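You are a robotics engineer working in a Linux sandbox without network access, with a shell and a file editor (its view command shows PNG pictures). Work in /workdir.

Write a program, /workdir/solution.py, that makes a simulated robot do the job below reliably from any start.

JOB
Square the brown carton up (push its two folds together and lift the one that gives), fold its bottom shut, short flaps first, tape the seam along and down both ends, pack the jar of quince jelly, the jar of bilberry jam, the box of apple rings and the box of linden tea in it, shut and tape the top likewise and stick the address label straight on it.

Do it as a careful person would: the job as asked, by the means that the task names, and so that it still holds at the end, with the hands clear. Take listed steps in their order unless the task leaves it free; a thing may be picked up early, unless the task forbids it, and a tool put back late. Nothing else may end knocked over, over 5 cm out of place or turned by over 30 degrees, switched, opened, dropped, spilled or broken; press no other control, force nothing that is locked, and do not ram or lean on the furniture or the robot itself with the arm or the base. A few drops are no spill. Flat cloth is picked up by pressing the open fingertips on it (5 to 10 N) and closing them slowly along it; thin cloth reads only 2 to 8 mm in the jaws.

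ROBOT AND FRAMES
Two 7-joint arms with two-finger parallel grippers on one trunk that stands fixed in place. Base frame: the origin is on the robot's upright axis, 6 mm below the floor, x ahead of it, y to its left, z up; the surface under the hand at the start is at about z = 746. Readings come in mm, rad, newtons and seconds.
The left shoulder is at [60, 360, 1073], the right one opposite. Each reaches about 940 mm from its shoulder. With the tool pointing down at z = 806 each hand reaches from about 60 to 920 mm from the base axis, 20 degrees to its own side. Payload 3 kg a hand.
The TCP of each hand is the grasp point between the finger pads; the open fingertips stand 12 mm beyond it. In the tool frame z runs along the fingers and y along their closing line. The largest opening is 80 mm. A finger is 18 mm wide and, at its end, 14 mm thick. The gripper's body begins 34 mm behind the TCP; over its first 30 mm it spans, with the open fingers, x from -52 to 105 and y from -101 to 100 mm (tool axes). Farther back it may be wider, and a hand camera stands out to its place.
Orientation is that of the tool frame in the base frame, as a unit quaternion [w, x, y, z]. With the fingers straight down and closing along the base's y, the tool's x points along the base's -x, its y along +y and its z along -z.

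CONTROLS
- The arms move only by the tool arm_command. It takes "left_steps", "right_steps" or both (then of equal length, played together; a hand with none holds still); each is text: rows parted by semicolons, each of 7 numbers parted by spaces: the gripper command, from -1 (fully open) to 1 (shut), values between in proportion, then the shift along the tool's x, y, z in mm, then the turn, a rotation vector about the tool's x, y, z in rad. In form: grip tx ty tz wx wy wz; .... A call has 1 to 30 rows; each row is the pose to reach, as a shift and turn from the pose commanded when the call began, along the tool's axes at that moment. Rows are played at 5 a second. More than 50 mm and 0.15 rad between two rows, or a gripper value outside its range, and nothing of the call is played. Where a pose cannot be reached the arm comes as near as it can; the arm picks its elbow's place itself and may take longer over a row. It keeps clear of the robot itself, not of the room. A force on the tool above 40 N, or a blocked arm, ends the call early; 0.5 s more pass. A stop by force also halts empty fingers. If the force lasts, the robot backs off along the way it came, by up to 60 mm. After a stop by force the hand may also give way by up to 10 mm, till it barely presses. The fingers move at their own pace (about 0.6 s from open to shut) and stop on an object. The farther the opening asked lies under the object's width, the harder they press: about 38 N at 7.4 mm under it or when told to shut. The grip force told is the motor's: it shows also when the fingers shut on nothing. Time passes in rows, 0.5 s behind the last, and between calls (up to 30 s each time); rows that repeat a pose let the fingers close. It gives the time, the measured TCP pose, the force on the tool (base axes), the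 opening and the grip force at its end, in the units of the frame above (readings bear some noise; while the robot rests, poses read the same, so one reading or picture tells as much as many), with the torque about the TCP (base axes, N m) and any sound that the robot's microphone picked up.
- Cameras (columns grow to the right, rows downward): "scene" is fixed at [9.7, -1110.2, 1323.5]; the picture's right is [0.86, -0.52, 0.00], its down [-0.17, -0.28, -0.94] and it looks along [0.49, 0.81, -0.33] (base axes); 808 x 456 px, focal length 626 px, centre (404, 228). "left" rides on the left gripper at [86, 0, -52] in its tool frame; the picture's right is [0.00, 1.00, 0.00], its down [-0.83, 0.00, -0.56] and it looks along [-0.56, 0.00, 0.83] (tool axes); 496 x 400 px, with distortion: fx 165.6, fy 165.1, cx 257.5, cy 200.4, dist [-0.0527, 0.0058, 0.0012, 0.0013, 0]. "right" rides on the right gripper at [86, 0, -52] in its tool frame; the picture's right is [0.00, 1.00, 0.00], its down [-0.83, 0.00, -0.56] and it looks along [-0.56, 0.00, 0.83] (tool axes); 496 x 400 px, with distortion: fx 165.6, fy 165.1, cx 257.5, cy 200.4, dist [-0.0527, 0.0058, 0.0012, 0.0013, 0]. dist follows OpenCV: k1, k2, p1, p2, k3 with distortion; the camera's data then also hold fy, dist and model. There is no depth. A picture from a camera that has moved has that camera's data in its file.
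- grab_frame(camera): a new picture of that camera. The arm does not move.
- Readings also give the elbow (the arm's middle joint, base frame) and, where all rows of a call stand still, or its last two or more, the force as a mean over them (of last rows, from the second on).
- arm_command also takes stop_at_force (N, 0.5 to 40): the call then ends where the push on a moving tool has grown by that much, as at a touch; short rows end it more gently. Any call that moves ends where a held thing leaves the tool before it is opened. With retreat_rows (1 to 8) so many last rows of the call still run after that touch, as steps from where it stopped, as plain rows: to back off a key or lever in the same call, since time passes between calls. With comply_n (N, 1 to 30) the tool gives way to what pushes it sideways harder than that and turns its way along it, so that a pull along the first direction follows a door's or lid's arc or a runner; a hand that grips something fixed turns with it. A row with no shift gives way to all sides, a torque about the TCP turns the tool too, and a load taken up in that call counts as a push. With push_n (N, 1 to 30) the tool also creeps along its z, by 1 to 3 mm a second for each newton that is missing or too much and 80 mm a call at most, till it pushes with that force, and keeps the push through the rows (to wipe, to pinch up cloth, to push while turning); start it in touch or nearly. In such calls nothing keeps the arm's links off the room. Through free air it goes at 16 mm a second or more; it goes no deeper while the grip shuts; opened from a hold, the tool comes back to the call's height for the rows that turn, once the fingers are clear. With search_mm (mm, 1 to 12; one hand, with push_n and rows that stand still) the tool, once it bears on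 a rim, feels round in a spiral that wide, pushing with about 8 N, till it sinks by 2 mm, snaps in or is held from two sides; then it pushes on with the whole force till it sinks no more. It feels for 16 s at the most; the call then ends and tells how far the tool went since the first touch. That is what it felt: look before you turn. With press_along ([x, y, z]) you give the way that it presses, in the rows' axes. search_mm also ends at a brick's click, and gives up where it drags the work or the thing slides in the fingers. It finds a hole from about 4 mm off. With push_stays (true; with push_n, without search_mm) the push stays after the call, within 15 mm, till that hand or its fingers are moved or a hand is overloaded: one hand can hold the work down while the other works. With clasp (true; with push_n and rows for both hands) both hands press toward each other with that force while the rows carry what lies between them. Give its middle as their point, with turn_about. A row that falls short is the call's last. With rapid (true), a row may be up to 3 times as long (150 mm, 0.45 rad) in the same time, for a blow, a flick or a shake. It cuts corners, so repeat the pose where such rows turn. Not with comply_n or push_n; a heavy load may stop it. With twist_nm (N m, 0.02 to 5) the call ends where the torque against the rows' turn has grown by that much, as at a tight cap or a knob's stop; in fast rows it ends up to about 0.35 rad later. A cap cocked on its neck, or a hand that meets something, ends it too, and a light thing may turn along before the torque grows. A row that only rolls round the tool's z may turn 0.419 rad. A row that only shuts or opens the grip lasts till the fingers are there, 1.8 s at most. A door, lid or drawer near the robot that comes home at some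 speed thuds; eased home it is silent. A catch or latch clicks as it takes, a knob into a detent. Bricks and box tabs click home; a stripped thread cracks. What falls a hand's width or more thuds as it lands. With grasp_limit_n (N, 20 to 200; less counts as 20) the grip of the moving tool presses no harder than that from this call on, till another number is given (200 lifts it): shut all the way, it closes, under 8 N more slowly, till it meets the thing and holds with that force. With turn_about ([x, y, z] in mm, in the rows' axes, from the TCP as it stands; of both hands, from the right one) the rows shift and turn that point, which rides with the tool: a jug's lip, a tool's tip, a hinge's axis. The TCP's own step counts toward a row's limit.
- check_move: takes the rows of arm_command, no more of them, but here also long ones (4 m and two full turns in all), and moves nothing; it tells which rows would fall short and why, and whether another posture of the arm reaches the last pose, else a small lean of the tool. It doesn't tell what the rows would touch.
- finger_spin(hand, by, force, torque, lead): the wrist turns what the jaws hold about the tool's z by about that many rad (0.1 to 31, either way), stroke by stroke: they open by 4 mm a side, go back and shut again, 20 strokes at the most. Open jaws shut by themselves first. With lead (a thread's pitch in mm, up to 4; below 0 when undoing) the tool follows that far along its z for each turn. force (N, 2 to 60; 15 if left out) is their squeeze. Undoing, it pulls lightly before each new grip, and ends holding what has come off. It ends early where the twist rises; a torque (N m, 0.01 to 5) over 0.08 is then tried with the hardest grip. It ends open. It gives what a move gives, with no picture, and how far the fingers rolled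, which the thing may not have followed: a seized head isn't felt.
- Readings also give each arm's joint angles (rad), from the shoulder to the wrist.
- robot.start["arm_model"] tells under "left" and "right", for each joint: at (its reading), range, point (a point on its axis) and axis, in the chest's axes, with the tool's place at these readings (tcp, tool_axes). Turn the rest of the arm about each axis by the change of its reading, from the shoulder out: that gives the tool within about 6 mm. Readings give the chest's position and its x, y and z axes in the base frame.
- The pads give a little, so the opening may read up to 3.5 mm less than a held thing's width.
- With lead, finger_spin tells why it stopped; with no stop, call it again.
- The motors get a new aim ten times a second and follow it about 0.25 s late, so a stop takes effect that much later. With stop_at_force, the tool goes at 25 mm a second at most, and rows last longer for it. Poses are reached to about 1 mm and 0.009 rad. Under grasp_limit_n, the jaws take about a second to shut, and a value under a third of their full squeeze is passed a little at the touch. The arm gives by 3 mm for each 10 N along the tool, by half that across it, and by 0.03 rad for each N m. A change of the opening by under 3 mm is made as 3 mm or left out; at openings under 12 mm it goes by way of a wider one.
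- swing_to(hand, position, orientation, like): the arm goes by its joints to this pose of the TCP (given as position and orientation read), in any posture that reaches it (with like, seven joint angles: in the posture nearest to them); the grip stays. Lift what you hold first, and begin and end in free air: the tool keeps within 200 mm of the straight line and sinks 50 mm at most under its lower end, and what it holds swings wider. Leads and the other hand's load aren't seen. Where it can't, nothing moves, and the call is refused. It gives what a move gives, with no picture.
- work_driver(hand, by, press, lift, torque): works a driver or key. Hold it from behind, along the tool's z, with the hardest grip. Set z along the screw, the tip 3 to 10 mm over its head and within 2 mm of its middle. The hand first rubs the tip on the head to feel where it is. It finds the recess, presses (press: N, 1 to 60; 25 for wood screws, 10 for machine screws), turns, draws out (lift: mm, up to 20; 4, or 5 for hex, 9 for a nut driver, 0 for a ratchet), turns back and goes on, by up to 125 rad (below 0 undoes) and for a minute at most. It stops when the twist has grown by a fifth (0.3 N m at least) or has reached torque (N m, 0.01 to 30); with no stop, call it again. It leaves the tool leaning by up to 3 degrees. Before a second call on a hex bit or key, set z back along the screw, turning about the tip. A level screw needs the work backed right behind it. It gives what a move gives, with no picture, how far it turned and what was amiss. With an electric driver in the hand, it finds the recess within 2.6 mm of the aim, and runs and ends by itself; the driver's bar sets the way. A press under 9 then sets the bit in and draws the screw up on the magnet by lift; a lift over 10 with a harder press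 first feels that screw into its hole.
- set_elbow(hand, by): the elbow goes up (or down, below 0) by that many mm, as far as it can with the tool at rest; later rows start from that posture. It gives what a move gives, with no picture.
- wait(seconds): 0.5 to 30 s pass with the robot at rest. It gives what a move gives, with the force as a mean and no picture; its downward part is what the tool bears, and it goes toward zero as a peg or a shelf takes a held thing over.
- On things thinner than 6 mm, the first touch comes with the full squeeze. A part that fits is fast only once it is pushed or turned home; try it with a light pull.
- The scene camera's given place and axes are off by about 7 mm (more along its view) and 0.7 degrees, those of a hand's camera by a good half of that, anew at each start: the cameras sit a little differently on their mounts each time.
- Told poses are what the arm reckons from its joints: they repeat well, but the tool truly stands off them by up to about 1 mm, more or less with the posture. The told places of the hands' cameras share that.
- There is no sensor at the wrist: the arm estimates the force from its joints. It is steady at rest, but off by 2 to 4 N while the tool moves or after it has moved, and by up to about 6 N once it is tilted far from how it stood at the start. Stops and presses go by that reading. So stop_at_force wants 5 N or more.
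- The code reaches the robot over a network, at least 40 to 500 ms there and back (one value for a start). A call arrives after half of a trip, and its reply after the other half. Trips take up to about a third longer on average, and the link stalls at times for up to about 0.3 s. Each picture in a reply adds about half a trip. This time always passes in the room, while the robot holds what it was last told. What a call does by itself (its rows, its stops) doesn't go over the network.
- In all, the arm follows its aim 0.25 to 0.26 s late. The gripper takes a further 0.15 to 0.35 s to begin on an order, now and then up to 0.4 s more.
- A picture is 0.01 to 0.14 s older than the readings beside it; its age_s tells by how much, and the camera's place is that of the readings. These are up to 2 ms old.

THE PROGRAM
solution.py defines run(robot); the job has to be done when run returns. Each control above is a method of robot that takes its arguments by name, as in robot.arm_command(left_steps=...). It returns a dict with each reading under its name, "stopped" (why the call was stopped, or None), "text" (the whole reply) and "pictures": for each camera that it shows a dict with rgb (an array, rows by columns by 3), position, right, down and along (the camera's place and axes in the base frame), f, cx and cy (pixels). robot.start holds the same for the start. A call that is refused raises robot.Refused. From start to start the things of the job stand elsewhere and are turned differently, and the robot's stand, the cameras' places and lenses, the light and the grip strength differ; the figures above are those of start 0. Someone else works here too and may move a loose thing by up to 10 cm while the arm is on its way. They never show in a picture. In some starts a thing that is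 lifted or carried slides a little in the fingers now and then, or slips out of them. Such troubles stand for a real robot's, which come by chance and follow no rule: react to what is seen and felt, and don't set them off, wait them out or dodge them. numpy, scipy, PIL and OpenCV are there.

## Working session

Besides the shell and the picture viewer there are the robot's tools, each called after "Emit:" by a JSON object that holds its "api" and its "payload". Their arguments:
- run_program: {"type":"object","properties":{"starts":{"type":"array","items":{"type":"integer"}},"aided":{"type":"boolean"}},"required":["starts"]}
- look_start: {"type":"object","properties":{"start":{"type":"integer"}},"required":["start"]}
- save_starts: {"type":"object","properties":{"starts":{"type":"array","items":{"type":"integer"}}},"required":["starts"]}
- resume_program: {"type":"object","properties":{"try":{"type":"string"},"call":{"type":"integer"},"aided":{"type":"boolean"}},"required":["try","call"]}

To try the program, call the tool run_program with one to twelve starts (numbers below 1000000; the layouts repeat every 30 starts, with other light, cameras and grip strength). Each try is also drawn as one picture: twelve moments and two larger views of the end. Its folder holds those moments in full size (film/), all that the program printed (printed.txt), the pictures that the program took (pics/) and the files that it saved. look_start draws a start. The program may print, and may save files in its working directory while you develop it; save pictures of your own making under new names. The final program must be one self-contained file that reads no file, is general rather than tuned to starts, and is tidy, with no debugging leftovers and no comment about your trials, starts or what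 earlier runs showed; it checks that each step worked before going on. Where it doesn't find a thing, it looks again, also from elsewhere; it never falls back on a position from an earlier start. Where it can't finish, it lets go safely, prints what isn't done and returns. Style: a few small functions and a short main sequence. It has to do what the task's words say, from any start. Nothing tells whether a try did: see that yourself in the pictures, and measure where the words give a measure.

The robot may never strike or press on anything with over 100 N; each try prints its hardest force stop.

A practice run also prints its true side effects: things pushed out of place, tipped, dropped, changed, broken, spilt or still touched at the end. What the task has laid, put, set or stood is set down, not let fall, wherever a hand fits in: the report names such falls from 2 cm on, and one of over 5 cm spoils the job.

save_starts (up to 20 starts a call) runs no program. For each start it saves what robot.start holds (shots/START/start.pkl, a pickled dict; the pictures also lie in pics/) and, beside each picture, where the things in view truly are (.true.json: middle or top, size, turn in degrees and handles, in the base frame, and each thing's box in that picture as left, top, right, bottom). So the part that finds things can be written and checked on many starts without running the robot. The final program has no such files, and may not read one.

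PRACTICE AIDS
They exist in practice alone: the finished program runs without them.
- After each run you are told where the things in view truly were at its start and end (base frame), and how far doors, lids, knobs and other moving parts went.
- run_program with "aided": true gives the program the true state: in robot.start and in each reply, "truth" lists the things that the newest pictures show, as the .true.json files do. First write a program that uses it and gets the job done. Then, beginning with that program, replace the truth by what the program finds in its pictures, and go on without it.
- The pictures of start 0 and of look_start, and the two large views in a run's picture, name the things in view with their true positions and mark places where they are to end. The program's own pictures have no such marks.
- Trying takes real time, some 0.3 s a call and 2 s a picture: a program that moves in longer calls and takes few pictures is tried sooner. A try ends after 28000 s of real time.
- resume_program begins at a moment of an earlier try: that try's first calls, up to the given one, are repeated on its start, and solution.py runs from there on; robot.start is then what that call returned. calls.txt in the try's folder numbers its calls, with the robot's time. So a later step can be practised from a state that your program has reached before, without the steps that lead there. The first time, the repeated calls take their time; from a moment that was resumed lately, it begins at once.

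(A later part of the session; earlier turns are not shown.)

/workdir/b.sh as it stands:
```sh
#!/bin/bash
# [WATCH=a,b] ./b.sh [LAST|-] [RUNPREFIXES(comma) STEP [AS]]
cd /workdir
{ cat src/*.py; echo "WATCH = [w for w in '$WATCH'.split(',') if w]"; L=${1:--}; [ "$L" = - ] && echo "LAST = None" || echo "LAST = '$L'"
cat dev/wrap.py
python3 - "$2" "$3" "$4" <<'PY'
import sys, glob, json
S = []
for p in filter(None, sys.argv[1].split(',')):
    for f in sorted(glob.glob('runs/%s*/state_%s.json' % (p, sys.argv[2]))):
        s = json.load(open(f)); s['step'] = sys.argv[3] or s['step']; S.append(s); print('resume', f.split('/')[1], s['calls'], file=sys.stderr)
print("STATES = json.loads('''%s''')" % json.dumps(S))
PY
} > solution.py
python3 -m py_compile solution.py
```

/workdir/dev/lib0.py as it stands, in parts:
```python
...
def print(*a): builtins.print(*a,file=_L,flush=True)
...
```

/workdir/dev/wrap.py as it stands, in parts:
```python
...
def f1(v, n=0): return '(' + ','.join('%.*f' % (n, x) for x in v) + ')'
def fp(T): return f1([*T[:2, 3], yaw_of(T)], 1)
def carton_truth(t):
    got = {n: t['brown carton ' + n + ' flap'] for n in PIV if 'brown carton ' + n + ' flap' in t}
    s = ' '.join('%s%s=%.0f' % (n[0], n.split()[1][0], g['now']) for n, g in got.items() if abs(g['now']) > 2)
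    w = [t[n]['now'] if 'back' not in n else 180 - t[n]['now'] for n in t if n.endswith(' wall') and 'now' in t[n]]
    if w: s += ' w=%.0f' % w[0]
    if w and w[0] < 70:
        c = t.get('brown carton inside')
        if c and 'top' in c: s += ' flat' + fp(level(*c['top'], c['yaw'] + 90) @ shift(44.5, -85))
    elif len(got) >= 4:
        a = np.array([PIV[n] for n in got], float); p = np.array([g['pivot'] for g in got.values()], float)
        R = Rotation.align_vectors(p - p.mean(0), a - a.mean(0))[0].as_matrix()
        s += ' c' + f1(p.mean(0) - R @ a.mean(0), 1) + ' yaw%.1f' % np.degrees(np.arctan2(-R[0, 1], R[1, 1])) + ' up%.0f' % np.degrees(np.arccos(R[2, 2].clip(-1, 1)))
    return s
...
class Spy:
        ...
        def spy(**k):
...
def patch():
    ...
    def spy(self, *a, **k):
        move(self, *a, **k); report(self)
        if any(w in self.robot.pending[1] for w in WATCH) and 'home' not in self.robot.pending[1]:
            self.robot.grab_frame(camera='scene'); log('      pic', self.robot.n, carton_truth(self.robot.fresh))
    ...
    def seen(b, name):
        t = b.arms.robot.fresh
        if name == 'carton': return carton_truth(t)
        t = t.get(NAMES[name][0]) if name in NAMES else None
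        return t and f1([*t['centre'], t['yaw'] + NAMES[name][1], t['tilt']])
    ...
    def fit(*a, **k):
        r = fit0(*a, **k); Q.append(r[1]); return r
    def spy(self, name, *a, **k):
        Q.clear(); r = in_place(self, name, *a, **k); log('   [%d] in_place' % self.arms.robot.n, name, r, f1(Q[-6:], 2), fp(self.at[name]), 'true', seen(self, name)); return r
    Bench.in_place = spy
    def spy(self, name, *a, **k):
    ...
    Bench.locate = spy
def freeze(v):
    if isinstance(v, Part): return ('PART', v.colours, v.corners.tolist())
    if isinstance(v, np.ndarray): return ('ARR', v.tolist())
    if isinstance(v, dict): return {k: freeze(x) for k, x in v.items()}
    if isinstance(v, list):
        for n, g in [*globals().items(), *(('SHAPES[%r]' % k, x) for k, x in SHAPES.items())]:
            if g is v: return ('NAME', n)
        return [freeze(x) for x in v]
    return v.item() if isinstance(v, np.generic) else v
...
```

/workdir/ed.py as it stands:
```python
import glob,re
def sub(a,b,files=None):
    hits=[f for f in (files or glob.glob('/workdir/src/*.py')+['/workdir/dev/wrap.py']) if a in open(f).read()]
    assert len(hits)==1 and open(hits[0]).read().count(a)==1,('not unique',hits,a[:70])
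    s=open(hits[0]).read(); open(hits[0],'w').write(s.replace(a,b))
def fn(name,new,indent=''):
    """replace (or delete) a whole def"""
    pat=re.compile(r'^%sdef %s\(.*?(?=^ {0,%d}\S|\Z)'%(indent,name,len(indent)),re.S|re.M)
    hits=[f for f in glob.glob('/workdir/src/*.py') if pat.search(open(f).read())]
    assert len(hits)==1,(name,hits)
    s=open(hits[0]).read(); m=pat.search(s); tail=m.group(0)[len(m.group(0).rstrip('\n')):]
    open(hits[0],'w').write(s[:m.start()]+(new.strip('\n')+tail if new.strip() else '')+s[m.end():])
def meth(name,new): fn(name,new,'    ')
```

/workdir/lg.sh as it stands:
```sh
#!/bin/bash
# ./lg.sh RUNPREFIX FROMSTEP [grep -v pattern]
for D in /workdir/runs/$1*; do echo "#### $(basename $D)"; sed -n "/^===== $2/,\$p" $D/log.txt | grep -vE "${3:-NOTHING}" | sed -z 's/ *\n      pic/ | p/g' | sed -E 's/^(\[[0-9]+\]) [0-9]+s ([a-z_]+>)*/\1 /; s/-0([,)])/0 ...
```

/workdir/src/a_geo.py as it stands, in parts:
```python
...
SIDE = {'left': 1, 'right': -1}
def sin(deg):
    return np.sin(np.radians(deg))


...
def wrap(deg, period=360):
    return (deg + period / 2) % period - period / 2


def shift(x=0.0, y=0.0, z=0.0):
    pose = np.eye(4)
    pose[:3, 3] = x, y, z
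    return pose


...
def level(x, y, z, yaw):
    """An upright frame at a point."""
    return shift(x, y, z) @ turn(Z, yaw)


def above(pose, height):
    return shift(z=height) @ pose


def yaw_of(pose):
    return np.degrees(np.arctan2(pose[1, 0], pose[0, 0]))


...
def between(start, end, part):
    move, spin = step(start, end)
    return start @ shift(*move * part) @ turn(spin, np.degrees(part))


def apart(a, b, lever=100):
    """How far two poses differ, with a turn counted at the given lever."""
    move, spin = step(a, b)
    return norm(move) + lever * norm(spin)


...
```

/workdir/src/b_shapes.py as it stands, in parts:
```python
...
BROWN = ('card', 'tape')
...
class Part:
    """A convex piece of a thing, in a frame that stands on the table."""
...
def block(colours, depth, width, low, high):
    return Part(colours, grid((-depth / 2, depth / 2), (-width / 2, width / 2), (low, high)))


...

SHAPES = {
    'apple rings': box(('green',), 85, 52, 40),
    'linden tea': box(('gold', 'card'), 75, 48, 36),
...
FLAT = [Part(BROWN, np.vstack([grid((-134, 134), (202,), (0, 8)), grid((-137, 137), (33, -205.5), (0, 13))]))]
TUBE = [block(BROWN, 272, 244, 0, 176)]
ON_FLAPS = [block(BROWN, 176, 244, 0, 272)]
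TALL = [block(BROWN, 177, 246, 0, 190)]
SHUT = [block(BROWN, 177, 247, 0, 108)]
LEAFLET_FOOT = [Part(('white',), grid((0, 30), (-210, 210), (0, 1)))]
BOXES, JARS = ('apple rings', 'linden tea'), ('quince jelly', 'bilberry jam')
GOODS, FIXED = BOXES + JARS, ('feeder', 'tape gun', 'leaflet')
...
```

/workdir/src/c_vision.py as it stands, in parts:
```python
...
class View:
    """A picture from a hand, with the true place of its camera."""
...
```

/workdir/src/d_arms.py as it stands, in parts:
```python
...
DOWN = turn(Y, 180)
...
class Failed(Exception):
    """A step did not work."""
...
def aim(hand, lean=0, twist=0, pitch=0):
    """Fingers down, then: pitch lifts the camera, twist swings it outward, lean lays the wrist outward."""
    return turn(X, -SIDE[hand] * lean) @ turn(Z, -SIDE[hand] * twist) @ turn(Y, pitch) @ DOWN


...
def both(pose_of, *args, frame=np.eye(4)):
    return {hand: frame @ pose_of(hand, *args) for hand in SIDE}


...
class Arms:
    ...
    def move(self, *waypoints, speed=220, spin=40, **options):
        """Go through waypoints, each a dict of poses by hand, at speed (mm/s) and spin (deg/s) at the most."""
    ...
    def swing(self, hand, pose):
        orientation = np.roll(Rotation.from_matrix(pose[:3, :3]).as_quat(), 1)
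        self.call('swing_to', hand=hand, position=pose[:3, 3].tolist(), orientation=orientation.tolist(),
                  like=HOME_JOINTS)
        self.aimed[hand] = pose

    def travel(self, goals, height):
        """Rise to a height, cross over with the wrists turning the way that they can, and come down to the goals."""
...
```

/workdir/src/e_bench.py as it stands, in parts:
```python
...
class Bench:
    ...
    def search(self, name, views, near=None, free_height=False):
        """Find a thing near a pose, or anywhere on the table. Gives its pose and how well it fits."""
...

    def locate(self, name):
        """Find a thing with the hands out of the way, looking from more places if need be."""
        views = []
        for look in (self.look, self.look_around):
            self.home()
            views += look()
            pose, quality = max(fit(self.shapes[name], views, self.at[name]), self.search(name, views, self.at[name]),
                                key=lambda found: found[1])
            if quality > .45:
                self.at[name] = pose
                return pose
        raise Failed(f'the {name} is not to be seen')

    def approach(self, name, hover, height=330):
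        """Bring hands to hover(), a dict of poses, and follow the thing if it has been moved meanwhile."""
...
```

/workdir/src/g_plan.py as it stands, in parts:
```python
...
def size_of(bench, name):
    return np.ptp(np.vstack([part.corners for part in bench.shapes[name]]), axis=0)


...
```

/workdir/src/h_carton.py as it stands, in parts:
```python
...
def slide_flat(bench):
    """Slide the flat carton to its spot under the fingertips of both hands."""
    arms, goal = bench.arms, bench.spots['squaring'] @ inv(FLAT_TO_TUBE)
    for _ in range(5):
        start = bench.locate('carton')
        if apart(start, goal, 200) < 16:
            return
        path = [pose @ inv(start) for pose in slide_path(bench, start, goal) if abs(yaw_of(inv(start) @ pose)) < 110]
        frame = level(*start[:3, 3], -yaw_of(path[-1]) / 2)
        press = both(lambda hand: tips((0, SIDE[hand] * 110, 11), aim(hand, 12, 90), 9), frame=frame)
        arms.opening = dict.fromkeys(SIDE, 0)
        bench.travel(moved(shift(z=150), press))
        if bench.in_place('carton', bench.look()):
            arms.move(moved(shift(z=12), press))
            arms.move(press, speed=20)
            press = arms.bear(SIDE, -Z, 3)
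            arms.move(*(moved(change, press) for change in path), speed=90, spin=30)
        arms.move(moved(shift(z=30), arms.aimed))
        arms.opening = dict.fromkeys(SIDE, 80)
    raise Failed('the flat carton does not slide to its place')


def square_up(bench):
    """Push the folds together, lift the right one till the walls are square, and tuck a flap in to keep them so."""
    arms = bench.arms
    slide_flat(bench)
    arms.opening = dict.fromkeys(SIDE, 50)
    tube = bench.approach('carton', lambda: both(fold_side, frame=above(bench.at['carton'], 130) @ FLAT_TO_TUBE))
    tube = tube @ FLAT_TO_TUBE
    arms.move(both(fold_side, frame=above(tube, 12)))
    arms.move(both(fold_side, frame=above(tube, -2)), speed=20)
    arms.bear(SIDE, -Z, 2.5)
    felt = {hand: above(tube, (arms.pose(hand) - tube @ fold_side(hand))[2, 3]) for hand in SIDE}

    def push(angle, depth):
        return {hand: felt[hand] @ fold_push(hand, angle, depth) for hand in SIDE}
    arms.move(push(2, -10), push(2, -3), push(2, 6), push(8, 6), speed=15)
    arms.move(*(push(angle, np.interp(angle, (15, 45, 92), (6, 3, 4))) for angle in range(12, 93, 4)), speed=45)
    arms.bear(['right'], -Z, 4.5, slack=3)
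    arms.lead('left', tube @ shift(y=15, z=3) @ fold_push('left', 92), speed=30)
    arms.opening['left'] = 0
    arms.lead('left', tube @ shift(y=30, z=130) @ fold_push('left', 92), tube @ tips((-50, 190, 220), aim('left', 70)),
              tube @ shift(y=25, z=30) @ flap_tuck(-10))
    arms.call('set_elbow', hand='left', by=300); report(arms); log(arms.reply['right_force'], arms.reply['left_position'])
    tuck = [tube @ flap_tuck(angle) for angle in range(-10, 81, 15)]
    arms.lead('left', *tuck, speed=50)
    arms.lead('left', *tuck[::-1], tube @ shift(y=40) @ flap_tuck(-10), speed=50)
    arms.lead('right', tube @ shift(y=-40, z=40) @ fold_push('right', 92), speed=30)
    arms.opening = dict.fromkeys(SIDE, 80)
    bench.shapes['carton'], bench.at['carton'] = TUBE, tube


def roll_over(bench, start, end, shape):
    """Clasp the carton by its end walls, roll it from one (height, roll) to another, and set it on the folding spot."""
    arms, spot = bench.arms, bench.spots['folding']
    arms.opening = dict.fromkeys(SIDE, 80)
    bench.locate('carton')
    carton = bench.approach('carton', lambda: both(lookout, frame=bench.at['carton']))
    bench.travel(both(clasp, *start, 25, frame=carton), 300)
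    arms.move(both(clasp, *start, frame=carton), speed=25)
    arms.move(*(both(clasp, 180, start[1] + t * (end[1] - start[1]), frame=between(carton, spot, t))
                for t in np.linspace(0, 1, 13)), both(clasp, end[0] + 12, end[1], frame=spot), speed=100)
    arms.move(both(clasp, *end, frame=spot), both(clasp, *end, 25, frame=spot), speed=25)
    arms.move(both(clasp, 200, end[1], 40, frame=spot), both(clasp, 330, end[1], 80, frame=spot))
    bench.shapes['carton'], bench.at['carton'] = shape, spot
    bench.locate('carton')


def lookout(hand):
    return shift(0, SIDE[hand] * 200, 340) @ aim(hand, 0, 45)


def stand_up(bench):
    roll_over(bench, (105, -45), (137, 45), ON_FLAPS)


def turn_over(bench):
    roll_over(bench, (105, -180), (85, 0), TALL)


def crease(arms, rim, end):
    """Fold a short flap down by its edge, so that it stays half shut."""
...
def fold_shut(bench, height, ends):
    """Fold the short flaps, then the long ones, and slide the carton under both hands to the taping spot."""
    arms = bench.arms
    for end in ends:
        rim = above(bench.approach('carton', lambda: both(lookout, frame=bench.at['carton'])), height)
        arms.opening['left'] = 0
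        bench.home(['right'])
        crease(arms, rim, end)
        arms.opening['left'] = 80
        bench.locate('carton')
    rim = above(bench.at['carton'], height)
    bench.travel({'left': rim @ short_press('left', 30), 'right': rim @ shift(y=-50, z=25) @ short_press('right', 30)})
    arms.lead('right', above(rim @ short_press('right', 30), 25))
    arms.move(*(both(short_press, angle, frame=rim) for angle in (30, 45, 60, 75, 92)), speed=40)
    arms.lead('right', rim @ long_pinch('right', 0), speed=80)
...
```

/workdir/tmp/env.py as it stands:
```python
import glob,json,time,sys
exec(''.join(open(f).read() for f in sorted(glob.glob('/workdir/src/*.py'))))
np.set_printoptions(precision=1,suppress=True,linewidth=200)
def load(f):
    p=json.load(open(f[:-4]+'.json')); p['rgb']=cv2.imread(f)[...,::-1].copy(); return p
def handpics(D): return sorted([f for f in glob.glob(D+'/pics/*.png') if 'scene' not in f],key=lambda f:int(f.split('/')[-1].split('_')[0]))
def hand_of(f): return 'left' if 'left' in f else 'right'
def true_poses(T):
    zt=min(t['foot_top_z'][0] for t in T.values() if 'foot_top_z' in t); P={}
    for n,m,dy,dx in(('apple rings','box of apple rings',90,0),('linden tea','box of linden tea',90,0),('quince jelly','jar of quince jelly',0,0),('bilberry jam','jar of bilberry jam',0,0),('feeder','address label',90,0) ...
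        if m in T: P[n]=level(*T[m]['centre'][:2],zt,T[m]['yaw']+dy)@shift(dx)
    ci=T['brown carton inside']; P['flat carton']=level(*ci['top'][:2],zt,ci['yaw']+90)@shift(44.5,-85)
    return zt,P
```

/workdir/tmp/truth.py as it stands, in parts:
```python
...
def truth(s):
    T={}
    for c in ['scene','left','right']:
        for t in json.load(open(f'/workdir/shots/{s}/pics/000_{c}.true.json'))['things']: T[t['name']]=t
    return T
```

```bash
cd /workdir && python3 - <<'EOF'
import json
T=json.load(open('runs/038_start1/truth.json'))
for n in ('brown carton','brown carton right wall','brown carton right bottom flap','brown carton inside','jar of quince jelly','box of linden tea','address label','blue tape gun'):
    print(T.get(n))
print(list(T))
EOF
rm -f tmp/m.png; ./show.py 44 4 320 left:-3,-2 right:-3,-2
```

```text
{'name': 'brown carton', 'centre': [519.0, -6.0, 742.0], 'size': [240.0, 101.0, 4.0], 'yaw': -94.0, 'tilt': 0, 'foot_top_z': [740.0, 744.0]}
{'name': 'brown carton right wall', 'centre': [504.0, -210.0, 745.0], 'moves': 'turns', 'axis': [-1.0, 0.07, 0.0], 'pivot': [510.0, -125.0, 744.0], 'now': 2.0, 'shut_open': [90.0, 0.0]}
{'name': 'brown carton right bottom flap', 'centre': [414.0, -204.0, 745.0], 'handles': [[382.0, -174.0, 744.0]], 'moves': 'turns', 'axis': [0.07, 1.0, -0.03], 'pivot': [457.0, -207.0, 745.0], 'now': -0.0, 'shut_open': [90.0, 0.0]}
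{'name': 'brown carton inside', 'top': [475.0, -2.0, 829.0], 'size': [228.0, 158.0], 'yaw': -94.0}
{'name': 'jar of quince jelly', 'centre': [420.0, 257.0, 771.0], 'size': [52.0, 52.0, 62.0], 'yaw': 8.0, 'tilt': 0, 'foot_top_z': [740.0, 802.0]}
{'name': 'box of linden tea', 'centre': [548.0, 176.0, 758.0], 'size': [48.0, 75.0, 36.0], 'yaw': -24.0, 'tilt': 0, 'foot_top_z': [740.0, 776.0]}
{'name': 'address label', 'centre': [606.0, 296.0, 816.0], 'size': [76.0, 114.0, 0.0], 'yaw': -85.0, 'tilt': 0, 'foot_top_z': [815.0, 816.0]}
{'name': 'blue tape gun', 'centre': [487.0, -540.0, 769.0], 'size': [307.0, 125.0, 58.0], 'yaw': -4.0, 'tilt': 0, 'foot_top_z': [740.0, 798.0], 'handles': [[393.0, -552.0, 769.0]]}
['jar of quince jelly', 'brown carton inside', 'jar of bilberry jam', 'box of apple rings', 'box of linden tea', 'address label', 'brown carton right wall', 'brown carton back wall', 'brown carton right bottom flap', 'brown carton back bottom flap', 'brown carton right top flap', 'brown carton back top flap', 'label feeder', 'brown carton front bottom flap', 'leaflet', 'brown carton left bottom flap', 'brown carton', 'brown carton left top flap', 'brown carton left wall', 'blue tape gun', 'brown carton front top flap']
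```

View /workdir/tmp/m.png

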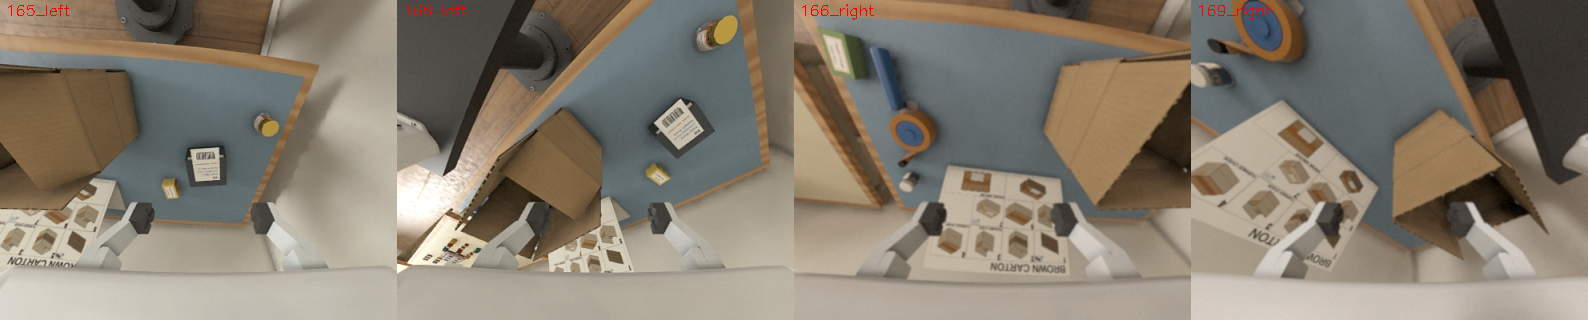

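```bash
cd /workdir && python3 - <<'EOF'
from ed import *
import re
s=open('dev/wrap.py').read()
a=s.index("    elif len(got) >= 4:"); b=s.index("    return s\ndef where")
s=s[:a]+"""    else:
        for p, q in (('', ' back wall'), (' left wall', ' right wall')):
            p, q = t.get('brown carton' + p), t.get('brown carton' + q)
            if p and q: s += ' c' + f1(np.add(p['centre'], q['centre']) / 2, 1); break
        c = t.get('brown carton') or t.get('brown carton inside')
        if c and 'yaw' in c: s += ' yaw%.0f' % wrap(c['yaw'] + 90, 180)
"""+s[b:]
s=s.replace("for k, x in SHAPES.items())]:", "for k, x in SHAPES.items()), *(('FORMS[%d][%d]' % (i, j), x) for i, f in enumerate(FORMS) for j, x in enumerate(f))]:")
open('dev/wrap.py','w').write(s)
sub("""TUBE = [block(BROWN, 272, 244, 0, 176)]
ON_FLAPS = [block(BROWN, 176, 244, 0, 272)]
""","""TUBE = skewed(block(BROWN, 274, 246, 0, 178), Z)
ON_FLAPS = skewed(block(BROWN, 177, 244, 0, 273), X)
""")
sub("SHAPES = {\n", '''def skewed(part, across):
    """Forms of the carton that stand ever less square."""
    lever = (part.corners - part.corners.mean(0)) @ across
    return [[Part(part.colours, part.corners - np.outer(lever, Y) * sin(angle))] for angle in range(0, 16, 3)]


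SHAPES = {
''')
sub("BOXES, JARS = (", "FORMS = [TUBE, ON_FLAPS]\nBOXES, JARS = (")
sub("bench.at['carton'] = TUBE, tube", "bench.at['carton'] = TUBE[1], tube")
sub("ON_FLAPS)\n", "ON_FLAPS[1])\n")
meth('in_place','''
    def forms(self, name):
        """The shapes that a thing may have now."""
        return next((forms for forms in FORMS if self.shapes[name] in forms), [self.shapes[name]])

    def in_place(self, name, views, pose=None):
        """Whether the views show a thing about where it was; if so, its pose and form are brought up to date."""
        expected = self.at[name] if pose is None else pose
        pose, quality, form = max(((*fit(form, views, expected), form) for form in self.forms(name)),
                                  key=lambda found: found[1])
        if quality < .45 or apart(pose, expected, 0) > 15:
            return False
        self.at[name], self.shapes[name] = pose, form
        return True
''')
meth('locate','''
    def locate(self, name):
        """Find a thing with the hands out of the way, looking from more places if need be."""
        views = []
        for look in (self.look, self.look_around):
            self.home()
            views += look()
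            if self.in_place(name, views) or self.in_place(name, views, self.search(name, views, self.at[name])[0]):
                return self.at[name]
        raise Failed(f'the {name} is not to be seen')
''')
meth('travel' if False else 'home','''
    def home(self, hands=SIDE, out=290):
        """Take the hands up and aside, into an easy posture."""
        height = max(330, size_of(self, 'carton')[2] + 170)
        goals = {hand: shift(470, SIDE[hand] * out, self.top + height) @ DOWN for hand in hands}
        self.travel(goals, height)
        for hand in hands:
            self.arms.swing(hand, goals[hand])
''')
sub("bench.home(['right'])", "bench.home(['right'], 450)")
fn('lookout','''
def look_over(bench):
    """Bring the hands over the carton's ends, and give its pose."""
    height = size_of(bench, 'carton')[2] + 150
    return bench.approach('carton', lambda: both(lambda hand: shift(0, SIDE[hand] * 200, height) @ aim(hand, 0, 45),
                                                 frame=bench.at['carton']))
''')
sub("carton = bench.approach('carton', lambda: both(lookout, frame=bench.at['carton']))", "carton = look_over(bench)")
sub("above(bench.approach('carton', lambda: both(lookout, frame=bench.at['carton'])), height)", "above(look_over(bench), height)")
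sub("f1(Q[-6:], 2), fp(self.at[name]), 'true', seen(self, name)); return r", "f1(Q[-6:], 2).replace('0.', '.'), fp(self.at[name]), 'true', seen(self, name)); return r")
s=open('dev/wrap.py').read()
a=s.index("    def spy(self, name, *a, **k):\n        Q.clear()\n        try"); b=s.index("def freeze")
open('dev/wrap.py','w').write(s[:a]+s[b:])
EOF
grep -n "def roll_over" -A16 src/h_carton.py >/dev/null; cat > tmp/t5.py <<'EOF'
from env import *
import json
st=json.load(open('/workdir/runs/044_start1/state_fold_bottom.json'))
M={h:np.array(st['bench']['mounts'][h][1]) for h in SIDE}; top=st['bench']['top']
fs=handpics('/workdir/runs/044_start1'); print([f.split('/')[-1] for f in fs[-10:]])
for pair,forms,p in ((fs[-10:-8],TUBE,(478,-19)),(fs[-8:-6],TUBE,(478,-19)),(fs[-6:-4],ON_FLAPS,(455,-30)),(fs[-4:-2],ON_FLAPS,(455,-30))):
    vs=[View(hand_of(f),load(f),80,M[hand_of(f)]) for f in pair]; t0=time.time()
    print(*['%s %.1f q%.2f |'%(P[:2,3],yaw_of(P),q) for P,q in (fit(f,vs,level(*p,top,0)) for f in forms)],round(time.time()-t0,2))
EOF
cd tmp && python3 t5.py
```

```text
['146_left.png', '147_right.png', '150_left.png', '151_right.png', '165_left.png', '166_right.png', '168_left.png', '169_right.png', '175_left.png', '176_right.png']
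[475.3 -14.5] -0.0 q0.41 | [475.3 -18.4] 0.6 q0.44 | [475.8 -18.9] 1.4 q0.51 | [475.9 -20.7] 0.2 q0.48 | [475.4 -25.9] -0.2 q0.37 | [475.4 -30.3] -0.3 q0.34 | 0.08
[477.5 -14.6] 0.6 q0.46 | [477.7 -16.2] 0.3 q0.62 | [477.4 -16.3] 0.1 q0.59 | [478.3 -21. ] -0.1 q0.51 | [478.2 -25.9] -0.3 q0.44 | [478.3 -30.6] -0.3 q0.41 | 0.09
[455.3 -30.4] 0.5 q0.58 | [455.  -27.2] 0.1 q0.65 | [454.7 -29.7] -0.1 q0.65 | [454.9 -28.8] -0.2 q0.68 | [454.4 -24.2] -0.8 q0.58 | [454.2 -19.1] -1.1 q0.54 | 0.08
[451.9 -32.9] -0.2 q0.56 | [452.4 -28.4] -1.0 q0.56 | [452.1 -28.4] 0.1 q0.58 | [452.  -25.8] 0.6 q0.56 | [454.2 -24.3] -1.7 q0.47 | [452.1 -14.8] -3.6 q0.51 | 0.08
```

```bash
cd /workdir && python3 - <<'EOF'
from ed import *
fn('roll_over','''
def roll_over(bench, start, end, spot):
    """Clasp the carton by its end walls, roll it from one (height, roll) to another, and set it down on a spot."""
    arms = bench.arms
    arms.opening = dict.fromkeys(SIDE, 80)
    bench.locate('carton')
    carton = look_over(bench)
    bench.travel(both(clasp, *start, 25, frame=carton), 300)
    arms.move(both(clasp, *start, frame=carton), speed=25)
    arms.move(*(both(clasp, 180, start[1] + t * (end[1] - start[1]), frame=between(carton, spot, t))
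                for t in np.linspace(0, 1, 13)), both(clasp, end[0] + 12, end[1], frame=spot), speed=100)
    arms.move(both(clasp, *end, frame=spot), both(clasp, *end, 25, frame=spot), speed=25)
    arms.move(both(clasp, 200, end[1], 40, frame=spot), both(clasp, 330, end[1], 80, frame=spot))
    bench.at['carton'] = bench.spots['folding']
''')
fn('stand_up','''
def stand_up(bench):
    roll_over(bench, (105, -45), (137, 45), bench.spots['folding'] @ shift(16))
    bench.shapes['carton'] = ON_FLAPS[1]
''')
fn('turn_over','''
def turn_over(bench):
    roll_over(bench, (105, -180), (85, 0), bench.spots['folding'])
    bench.shapes['carton'] = TALL
''')
sub("""    for end in ends:
        rim = above(look""","""    bench.locate('carton')
    for end in ends:
        rim = above(look""")
import json
f='runs/044_start1/state_stand_up.json'; s=json.load(open(f)); s['bench']['shapes']['carton']=['NAME','TUBE[1]']; json.dump(s,open(f,'w'))
EOF
WATCH=crease,fold_shut,steer,unwind ./b.sh - 044_start1 stand_up
```

```text
resume 044_start1 120
```

Emit:
{"api": "resume_program", "payload": {"try": "044_start1", "call": 120, "aided": true}}

```text
start 1: the program ran to its end; ended at 405 s after 89 calls; force stops 0; side effects: none; picture: runs/045_start1/film.png
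truly, at the start (base frame, mm): jar of quince jelly middle [420.0, 257.0, 771.0], turned 8.0 degrees; brown carton inside top [475.0, -2.0, 829.0], turned -94.0 degrees; jar of bilberry jam middle [479.0, -364.0, 771.0], turned -35.0 degrees; box of apple rings middle [337.0, -310.0, 760.0], turned -105.0 degrees; box of linden tea middle [548.0, 176.0, 758.0], turned -24.0 degrees; address label middle [606.0, 296.0, 816.0], turned -85.0 degrees; brown carton right wall middle [504.0, -210.0, 745.0], turned to 2.0 degrees (shut 90.0, open 0.0); brown carton back wall middle [507.0, -175.0, 752.0], turned to 178.0 degrees (shut 90.0, open 0.0); brown carton right bottom flap middle [414.0, -204.0, 745.0], turned to -0.0 degrees (shut 90.0, open 0.0); brown carton back bottom flap middle [413.0, -168.0, 752.0], turned to 0.0 degrees (shut 90.0, open 0.0); brown carton right top flap middle [594.0, -217.0, 745.0], turned to -0.0 degrees (shut 90.0, open 0.0); brown carton back top flap middle [600.0, -182.0, 752.0], turned to 0.0 degrees (shut 90.0, open 0.0); label feeder middle [632.0, 298.0, 778.0], turned -85.0 degrees; brown carton front bottom flap middle [426.0, 1.0, 742.0], turned to 0.0 degrees (shut 90.0, open 0.0); leaflet middle [794.0, -281.0, 873.0], turned -99.0 degrees; brown carton left bottom flap middle [432.0, 36.0, 749.0], turned to 0.0 degrees (shut 90.0, open 0.0)
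truly, at the end (base frame, mm): brown carton middle [518.0, -15.0, 877.0], turned -1.0 degrees; jar of quince jelly middle [498.0, 460.0, 772.0], turned 8.0 degrees; brown carton inside top [520.0, 72.0, 922.0], turned -1.0 degrees; jar of bilberry jam middle [720.0, -621.0, 772.0], turned -35.0 degrees; box of apple rings middle [343.0, -641.0, 760.0], turned -105.0 degrees; box of linden tea middle [758.0, 160.0, 758.0], turned -83.0 degrees; address label middle [606.0, 296.0, 816.0], turned -85.0 degrees; brown carton back bottom flap middle [526.0, 124.0, 954.0], turned to 52.6 degrees (shut 90.0, open 0.0); brown carton back wall middle [526.0, 159.0, 877.0], turned to 92.0 degrees (shut 90.0, open 0.0); brown carton left bottom flap middle [444.0, 72.0, 925.0], turned to 88.8 degrees (shut 90.0, open 0.0); brown carton front bottom flap middle [519.0, 20.0, 954.0], turned to 52.6 degrees (shut 90.0, open 0.0); brown carton right bottom flap middle [601.0, 72.0, 925.0], turned to 88.8 degrees (shut 90.0, open 0.0); brown carton left wall middle [401.0, 74.0, 877.0], turned to 88.0 degrees (shut 90.0, open 0.0); brown carton back top flap middle [526.0, 157.0, 783.0], turned to 1.9 degrees (shut 90.0, open 0.0); label feeder middle [632.0, 298.0, 778.0], turned -85.0 degrees
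truly, parts that move: brown carton right wall turns from 90 (shut) to 0 (open) degrees: 2 at the start, 2 to 94.7 on the way, 88 at the end; brown carton back wall turns from 90 (shut) to 0 (open) degrees: 178 at the start, 85.3 to 178 on the way, 92 at the end; brown carton right bottom flap turns from 90 (shut) to 0 (open) degrees: -0 at the start, -0.2 to 92.3 on the way, 88.8 at the end; brown carton back bottom flap turns from 90 (shut) to 0 (open) degrees: 0 at the start, -1.5 to 90.3 on the way, 52.6 at the end; brown carton right top flap turns from 90 (shut) to 0 (open) degrees: -0 at the start, -0 to -0 on the way, 0 at the end; brown carton back top flap turns from 90 (shut) to 0 (open) degrees: 0 at the start, -0.2 to 1.9 on the way, 1.9 at the end; brown carton front bottom flap turns from 90 (shut) to 0 (open) degrees: 0 at the start, -2.4 to 90.3 on the way, 52.6 at the end; brown carton left bottom flap turns from 90 (shut) to 0 (open) degrees: 0 at the start, 0 to 90 on the way, 88.8 at the end
```

```bash
cd /workdir && ./lg.sh 045 fold_bottom
```

```text
#### 045_start1
===== fold_bottom call 133 t 270.7
 [138] in_place carton True (.63,.71,.70,.62,.57,.59) (468.2,-27.2,0.4) true lb=42 w=84 c(469.5,-27.0,877.0) yaw0
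[139] travel:918 L(467,173,1164) g80 R(470,-228,1163) g80 
 [141] in_place carton True (.57,.61,.65,.53,.55,.57) (467.2,-27.0,0.2) true lb=42 w=84 c(469.5,-27.0,877.0) yaw0
[144] crease:934 L(468,-149,1033) g0 | p 145 lb=42 w=84 c(469.5,-27.0,877.0) yaw0
[146] crease:935 L(469,-149,1025) e(0,0,3) F(-1,0,7) g0 | p 147 lb=42 fb=-2 w=84 c(468.5,-27.0,877.0) yaw1
[148] crease:936 L(469,-64,938) e(1,-2,4) F(-1,-5,10) g0 | p 149 lb=55 rb=92 w=88 c(475.5,-18.0,877.0) yaw-2
[150] crease:938 L(469,-100,1061) g0 | p 151 lb=42 rb=54 w=86 c(471.5,-16.0,877.0) yaw-2
 [156] in_place carton True (.64,.71,.63,.62,.62,.62) (472.1,-16.8,-2.6) true lb=42 rb=54 w=86 c(471.5,-16.0,877.0) yaw-2
[157] travel:954 L(475,26,1008) g80 R(378,-174,987) g80 | p 158 lb=42 rb=54 w=86 c(471.5,-16.0,877.0) yaw-2
[159] fold_shut:955 R(380,-124,986) g80 | p 160 lb=42 rb=54 w=86 c(471.5,-16.0,877.0) yaw-2
[161] fold_shut:956 L(474,-17,944) e(1,0,4) F(0,4,10) g79 R(381,-108,940) g80 | p 162 lb=87 rb=86 w=88 c(475.0,-34.0,877.0) yaw-6
[163] fold_shut:957 R(380,-123,1000) g80 | p 164 lb=87 rb=86 w=88 c(475.0,-34.0,877.0) yaw-6
[165] grip:958 R(380,-124,1000) g3 | p 166 lb=88 rb=86 w=88 c(476.0,-34.0,877.0) yaw-6
[167] fold_shut:959 R(432,-128,981) e(0,-3,0) F(1,-6,5) g3 | p 168 lb=89 rb=87 fb=44 w=88 c(476.0,-33.0,878.0) yaw-5
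[169] fold_shut:960 L(488,-17,1063) g80 | p 170 lb=89 rb=84 fb=44 w=88 c(474.0,-29.5,877.5) yaw-3
[171] fold_shut:961 R(450,-126,953) g3 | p 172 lb=89 rb=88 fb=70 w=88 c(473.5,-28.5,878.0) yaw-3
[173] fold_shut:963 L(564,89,1000) g50 | p 174 lb=89 rb=88 fb=71 w=88 c(473.5,-29.0,878.0) yaw-3
[175] grip:965 L(565,90,1001) e(1,1,1) F(-2,0,5) g2 | p 176 lb=89 rb=88 fb=71 w=88 c(471.5,-28.5,878.0) yaw-3
[177] fold_shut:966 L(497,93,956) g2 | p 178 lb=89 rb=89 fb=71 bb=67 w=88 c(471.5,-29.0,877.5) yaw-2
[179] fold_shut:967 L(521,92,988) g2 R(423,-125,988) g3 | p 180 lb=89 rb=89 fb=36 bb=36 w=88 c(470.5,-29.0,878.0) yaw-3
[181] grip:968 L(521,91,988) e(-1,0,0) F(-5,0,3) g30 R(423,-124,988) g30 | p 182 lb=89 rb=88 fb=36 bb=34 w=88 c(470.5,-28.0,877.0) yaw-3
[183] fold_shut:969 L(524,151,988) g30 R(420,-184,987) g30 | p 184 lb=89 rb=88 fb=36 bb=34 w=88 c(470.5,-28.0,877.0) yaw-3
[186] travel:971 L(559,58,1024) g0 R(386,-92,1024) g0 | p 187 lb=89 rb=88 fb=36 bb=34 w=88 c(470.5,-28.0,877.0) yaw-3
[188] fold_shut:972 L(520,61,986) g0 R(425,-94,985) g0 | p 189 lb=89 rb=89 fb=53 bb=52 w=88 c(470.5,-28.0,877.0) yaw-1
[190] fold_shut:973 L(504,61,947) e(0,0,1) F(-2,-1,6) g0 R(440,-95,947) g0 | p 191 lb=90 rb=90 fb=86 bb=86 w=88 c(470.5,-28.0,877.0) yaw-1
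[192] bear:983 L(504,61,946) e(0,0,2) F(-1,-1,6) g0 R(440,-95,945) e(0,0,1) F(1,2,5) g0 | p 193 lb=90 rb=90 fb=88 bb=88 w=88 c(470.5,-28.0,877.0) yaw-1
[194] bear:983 L(504,61,944) e(-1,0,2) F(0,-1,7) g0 R(440,-95,943) e(0,0,2) F(0,1,6) g0 | p 195 lb=90 rb=90 fb=90 bb=90 w=88 c(470.5,-28.0,877.0) yaw-1
[196] bear:983 L(504,61,944) e(-1,0,3) F(-1,-1,9) g0 R(440,-95,943) e(0,0,3) F(-1,1,10) g0 | p 197 lb=90 rb=90 fb=90 bb=90 w=88 c(470.5,-28.0,877.0) yaw-1
[198] steer:984 L(430,97,944) e(1,0,3) F(2,3,8) g0 R(590,43,943) e(0,-1,4) F(-2,-3,8) g0 | p 199 lb=90 rb=90 fb=90 bb=90 w=88 c(522.5,72.0,877.0) yaw89
[200] fold_shut:976 L(428,134,1073) g0 R(592,6,1073) g0 | p 201 lb=89 rb=89 fb=53 bb=53 w=88 c(522.0,72.0,877.0) yaw89
[202] unwind:993 L(524,172,1073) g0 R(496,-33,1073) g0 | p 203 lb=89 rb=89 fb=53 bb=53 w=88 c(522.0,72.0,877.0) yaw89
===== end call 206 t 403.1
END lb=89 rb=89 fb=53 bb=53 w=88 c(522.0,72.0,877.0) yaw89
```

```bash
cd /workdir && ls -t dev | head -30; ls runs/028_start5; for f in $(grep -l "gun" dev/e*.py | xargs ls -t | head -2); do echo "# $f"; cat $f; done
```

```text
wrap.py
x1.py
e23.py
e22.py
e21.py
e20.py
lib0.py
e19.py
e18.py
e17.py
e16.py
e15.py
e14.py
e13.py
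e12.py
e11.py
e10.py
e9.py
e8.py
e7.py
e6.py
e5.py
e4.py
e3.py
e2.py
e1.py
calls.txt
film
film.png
log.txt
pics
printed.txt
solution.py
# dev/e23.py
def run(robot):
    import time
    b = Bot(robot); zt = 752
    b.swing('right', pose([480, -330, zt + 330], DOWN), [0.3, 0, 0, 2.2, 0, 0.95, 0.3])
    b.swing('left', pose([480, 400, zt + 330], DOWN), [0.3, 0, 0, 2.2, 0, 0.95, 0.3])
    grip = pose([-45, -16.5, 2], DOWN)
    roller = (inv(grip) @ A(142.5, -51.5, 0, 1))[:3]
    for H in (109, 191.5):
      for yaw in (-8, 0, 10, 20):
        for x0 in (410, 450, 490, 530, 570):
            for y0 in (20, 60, 100, 140):
                C = pose([x0, y0, zt + H], rot(Z, yaw))
                gun = lambda x, z, al: C @ at(rot(Y, al) @ rot(X, 90) @ DOWN, A(x, 0, z), roller)
                t = []
                for w in ((50,100,65),(160,60,100),(150,-50,100),(131,0,100),(70,5,90),(-110,5,45),(-135,-11,12),(-127,-55,12),(-136,-55,55),(-160,-55,65),(-170,40,65),(50,60,65)):
                    d = inv(b.cmd['right']) @ gun(*w)
                    t.append('1 ' + ' '.join('%.2f' % x for x in d[:3, 3]) + ' ' + ' '.join('%.5f' % x for x in Rot.from_matrix(d[:3, :3]).as_rotvec()))
                r = robot.check_move(right_steps='; '.join(t))
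                print(H, yaw, x0, y0, r['text'].replace('\n', ' | ')[:600])
# dev/e18.py
def run(robot):
    b = Bot(robot); zt = 733
    grip = pose([-45, -16.5, 2], DOWN)
    roller = (inv(grip) @ A(142.5, -51.5, 0, 1))[:3]
    O = A(509.6, 0.6, 924.5)
    def gun(x, z, al): return at(rot(Y, al) @ rot(X, 90) @ DOWN, O + A(x, 0, z), roller)
    up = lambda T, h: pose(T[:3, 3] + Z * h, T[:3, :3])
    T = pose([664, -372, 762], rot(Z, 12)) @ grip
    b.move(left=b.by('left', A(0, 100, 100)))
    b.move(right=[gun(50, 60, 65), up(T, 320), up(T, 20)]); b.move(right=up(T, 0), v=25, hold=1); b.move(rg=50, hold=2); b.move(right=up(T, 250))
    b.move(left=campose(O + A(-210, 0, 110), O + A(-110, 0, -10), X)); b.look('left')
    b.move(left=campose(O + A(0, 0, 160), O + A(0, 0, -10), X)); b.look('left')
    C = frame(b); C[2, 3] = 920.5; C = C @ pose([0, 0, 0], rot(Z, 180))
    F = {'right': np.eye(4), 'left': pose([0, 0, 0], rot(Z, 180))}
    RV = rot(X, 15) @ tool(-Z, -Y)
    def press(h, t, dz=0, r=68): return C @ F[h] @ at(RV, A(-85 + r * sd(t) - 4 * cd(t), -85, r * cd(t) + 4 * sd(t) - dz), A(9, -12, 12))
    b.move(left=press('left', 90, -60), lg=0, rg=0); b.move(right=press('right', 90, -60))
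    b.move(**{h: press(h, 90, -10) for h in S}); b.move(**{h: press(h, 90, 4) for h in S}, v=20, hold=2)
    C0 = C; C1 = pose([510, 0, C[2, 3]], rot(Z, 90)); l = []
    for t in np.linspace(0, 1, 10)[1:]:
        C = between(C0, C1, t); l.append({h: press(h, 90, 4) for h in S})
    b.move(**path(l), w=30, hold=2); b.move(**{h: press(h, 90, -60) for h in S}); C = frame(b)
    c = C[:3, 3]
    def hands(z, roll, half): return {h: at(rot(Y, roll) @ tool(-s * Y, Z), A(c[0], c[1] + s * half, zt + z)) for h, s in S.items()}
    b.move(**path([hands(300, -180, 190), hands(116, -180, 170), hands(116, -180, 135)]), lg=80, rg=80); b.state()
    b.move(**hands(116, -180, 120), v=20, hold=2); b.state()
    b.move(**path([hands(165, r, 120) for r in (-180, -135, -90)]), v=100, hold=1); b.state()
    b.move(**path([hands(165, r, 120) for r in (-45, 0)] + [hands(90, 0, 120)]), v=100, hold=1); box_frame(b)
    b.move(**hands(74, 0, 120), v=25, hold=2); b.state()
    b.move(**path([hands(74, 0, 170), hands(300, 0, 190)]), v=100, hold=2); box_frame(b)
    b.move(**{h: pose([510, s * 250, zt + 330], DOWN) for h, s in S.items()}); box_frame(b); b.look('left'); b.look('right')
```

```bash
cd /workdir; sed -n '/^def run(robot)/,$p' runs/028_start5/solution.py; cat dev/e16.py; cut -c1-200 runs/028_start5/log.txt | tail -40
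```

```text
def run(robot):
    b = Bot(robot); zt = 733
    grip = pose([-45, -16.5, 2], DOWN)
    roller = (inv(grip) @ A(142.5, -51.5, 0, 1))[:3]
    O = A(509.6, 0.6, 924.5)
    def gun(x, z, al): return at(rot(Y, al) @ rot(X, 90) @ DOWN, O + A(x, 0, z), roller)
    up = lambda T, h: pose(T[:3, 3] + Z * h, T[:3, :3])
    T = pose([664, -372, 762], rot(Z, 12)) @ grip
    b.move(left=b.by('left', A(0, 100, 100)))
    b.move(right=[gun(50, 60, 65), up(T, 320), up(T, 20)]); b.move(right=up(T, 0), v=25, hold=1); b.move(rg=50, hold=2); b.move(right=up(T, 250))
    b.move(left=campose(O + A(-210, 0, 110), O + A(-110, 0, -10), X)); b.look('left')
    b.move(left=campose(O + A(0, 0, 160), O + A(0, 0, -10), X)); b.look('left')
    C = frame(b); C[2, 3] = 920.5; C = C @ pose([0, 0, 0], rot(Z, 180))
    F = {'right': np.eye(4), 'left': pose([0, 0, 0], rot(Z, 180))}
    RV = rot(X, 15) @ tool(-Z, -Y)
    def press(h, t, dz=0, r=68): return C @ F[h] @ at(RV, A(-85 + r * sd(t) - 4 * cd(t), -85, r * cd(t) + 4 * sd(t) - dz), A(9, -12, 12))
    b.move(left=press('left', 90, -60), lg=0, rg=0); b.move(right=press('right', 90, -60))
    b.move(**{h: press(h, 90, -10) for h in S}); b.move(**{h: press(h, 90, 4) for h in S}, v=20, hold=2)
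    C0 = C; C1 = pose([510, 0, C[2, 3]], rot(Z, 90)); l = []
    for t in np.linspace(0, 1, 10)[1:]:
        C = between(C0, C1, t); l.append({h: press(h, 90, 4) for h in S})
    b.move(**path(l), w=30, hold=2); b.move(**{h: press(h, 90, -60) for h in S}); C = frame(b)
    c = C[:3, 3]
    def hands(z, roll, half): return {h: at(rot(Y, roll) @ tool(-s * Y, Z), A(c[0], c[1] + s * half, zt + z)) for h, s in S.items()}
    b.move(**path([hands(300, -180, 190), hands(116, -180, 170), hands(116, -180, 135)]), lg=80, rg=80); b.state()
    b.move(**hands(116, -180, 120), v=20, hold=2); b.state()
    b.move(**path([hands(165, r, 120) for r in (-180, -135, -90)]), v=100, hold=1); b.state()
    b.move(**path([hands(165, r, 120) for r in (-45, 0)] + [hands(90, 0, 120)]), v=100, hold=1); box_frame(b)
    b.move(**hands(74, 0, 120), v=25, hold=2); b.state()
    b.move(**path([hands(74, 0, 170), hands(300, 0, 190)]), v=100, hold=2); box_frame(b)
    b.move(**{h: pose([510, s * 250, zt + 330], DOWN) for h, s in S.items()}); box_frame(b); b.look('left'); b.look('right')
def run(robot):
    b = Bot(robot); zt = 733
    grip = pose([-45, -16.5, 2], DOWN)
    roller = (inv(grip) @ A(142.5, -51.5, 0, 1))[:3]
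    O = A(509.6, 0.6, 924.5)
    def gun(x, z, al): return at(rot(Y, al) @ rot(X, 90) @ DOWN, O + A(x, 0, z), roller)
    def see(c='left'):
        b.state(c); print([(t['centre'], t['foot_top_z']) for n, t in b.truth_now.items() if 'tape' in n])
    b.move(right=gun(70, 5, 90), v=25, hold=2)
    H = lambda z: at(rot(X, -40) @ tool(-Z, Y), O + A(0, 62, z), A(9, 0, 12))
    b.move(left=[b.by('left', A(0, 0, 40)), b.by('left', A(0, 150, 60)), H(30)]); b.move(left=H(-9), v=25, hold=2); see()
    for x, al in ((40, 90), (0, 80), (-50, 60), (-110, 45)):
        b.move(right=gun(x, 5, al), v=25, hold=2); see('scene')
    b.move(right=[gun(-124 - 5 * sd(t), 5 * cd(t), 45 - t / 4.5) for t in (0, 22, 45, 68, 90)], v=20, hold=2); see('scene')
    for z in (-25, -55):
        b.move(right=gun(-127, z, 25), v=20, hold=2); see('scene')
    for al in (35, 45, 55, 65):
        b.move(right=gun(-127 - max(0, al - 45) * .35, -55, al), v=20, w=15, hold=2); see('scene')
    b.move(right=gun(-160, -55, 65), v=20, hold=2)
    b.move(right=gun(-190, 40, 65), v=50, hold=2); see('scene')
[1] t=357.1  
      l [509.2, 163.1, 1029.4] err [-0.3 -0.2 -7.9] 0.4 F [-0.2, -0.7, 2.0] T [0.04, -0.06, -0.2] gap 80.0 0.0 q [-1.41, 1.23, 1.7, 2.46, -0.79, 0.81, -0.75]
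[2] t=364.0  
      r [623.0, -397.0, 783.9] err [-0.4  0.5 -0.1] 0.5 F [2.3, 2.2, -3.2] T [-0.12, 0.36, 0.02] gap 21.8 41.3 q [2.22, -0.81, -2.31, 2.07, -0.97, 0.72, 0.35]
[3] t=365.8  
      r [623.1, -396.9, 763.5] err [-0.3  0.6 -0.5] 0.1 F [1.4, 1.3, -4.9] T [-0.08, 0.24, 0.18] gap 21.8 41.3 q [2.24, -0.85, -2.34, 2.05, -1.01, 0.69, 0.37]
[4] t=367.9  
      r [622.9, -396.5, 762.4] err [-0.5  1.  -1.6] 0.2 F [0.8, 1.6, -1.5] T [-0.02, 0.04, 0.16] gap 49.9 0.0 q [2.24, -0.85, -2.34, 2.05, -1.01, 0.69, 0.37]
[5] t=370.2  
      r [623.3, -397.2, 1012.7] err [-0.1  0.3 -1.3] 0.3 F [1.0, 0.6, -0.9] T [0.12, 0.18, -0.1] gap 49.9 0.0 q [1.8, -0.46, -1.77, 2.06, -0.52, 1.04, 0.08]
[6] t=373.6  
      l [389.3, 0.5, 981.5] err [-1.  -0.1 -9.7] 0.6 F [0.0, 1.4, -0.5] T [-0.21, 0.14, -0.11] gap 80.0 0.1 q [-1.17, 0.18, 2.02, 2.42, -0.35, 0.77, 1.1]
[7] look left
[8] t=376.3  
      l [551.3, 0.2, 984.2] err [-0.3 -0.4 -9. ] 0.6 F [-0.7, -1.4, -1.2] T [0.01, 0.2, -0.29] gap 80.0 0.0 q [-2.02, -0.79, 2.29, 1.36, 0.72, 1.84, 0.23]
[9] look left
[10] look scene
       bbf=89 fbf=88 lbf=90 rbf=90 ftf=0 rtf=-0 bw=90 lw=90 rw=90 [([510.0, -79.0, 870.0], 0.0, 90), ([509.0, 8.0, 914.0], 0.0, None)]
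box [510.3   7.4 869.4] [[-1.0, -0.003, -0.002], [0.003, -1.0, 0.004], [-0.002, 0.004, 1.0]] 6 2.4
[11] t=381.1  
      l [481.1, -72.7, 988.4] err [ -0.2  -0.7 -10. ] 1.0 F [0.5, 1.6, -0.6] T [-0.2, 0.09, 0.03] gap 0.0 31.9 q [-1.25, -0.91, 1.79, 1.73, 0.66, 1.38, 1.96]
      r [624.0, -396.8, 1012.4] err [ 0.6  0.7 -1.6] 0.4 F [2.2, 0.6, -0.5] T [0.03, 0.26, -0.07] gap 0.0 29.0 q [1.81, -0.46, -1.77, 2.05, -0.52, 1.05, 0.08]
[12] t=384.9  
      r [593.2, -220.3, 1007.5] err [  53.9 -307.1    9.1] 64.9 F [3.3, 2.4, 0.1] T [-0.1, 0.19, -0.1] gap 0.0 29.6 q [2.09, -1.17, -1.42, 2.06, -1.24, 1.56, 1.48]
      ## right hand out of reach, approached as far as the arm can: row 5 (row 5: the arm would meet the other arm; short by 8.0 mm and 0.035 rad)
[13] look scene
       bbf=89 fbf=88 lbf=90 rbf=90 ftf=0 ltf=-0 bw=90 lw=90 rw=90 [([510.0, -79.0, 870.0], 0.0, 90), ([509.0, 8.0, 914.0], 0.0, None)]
```

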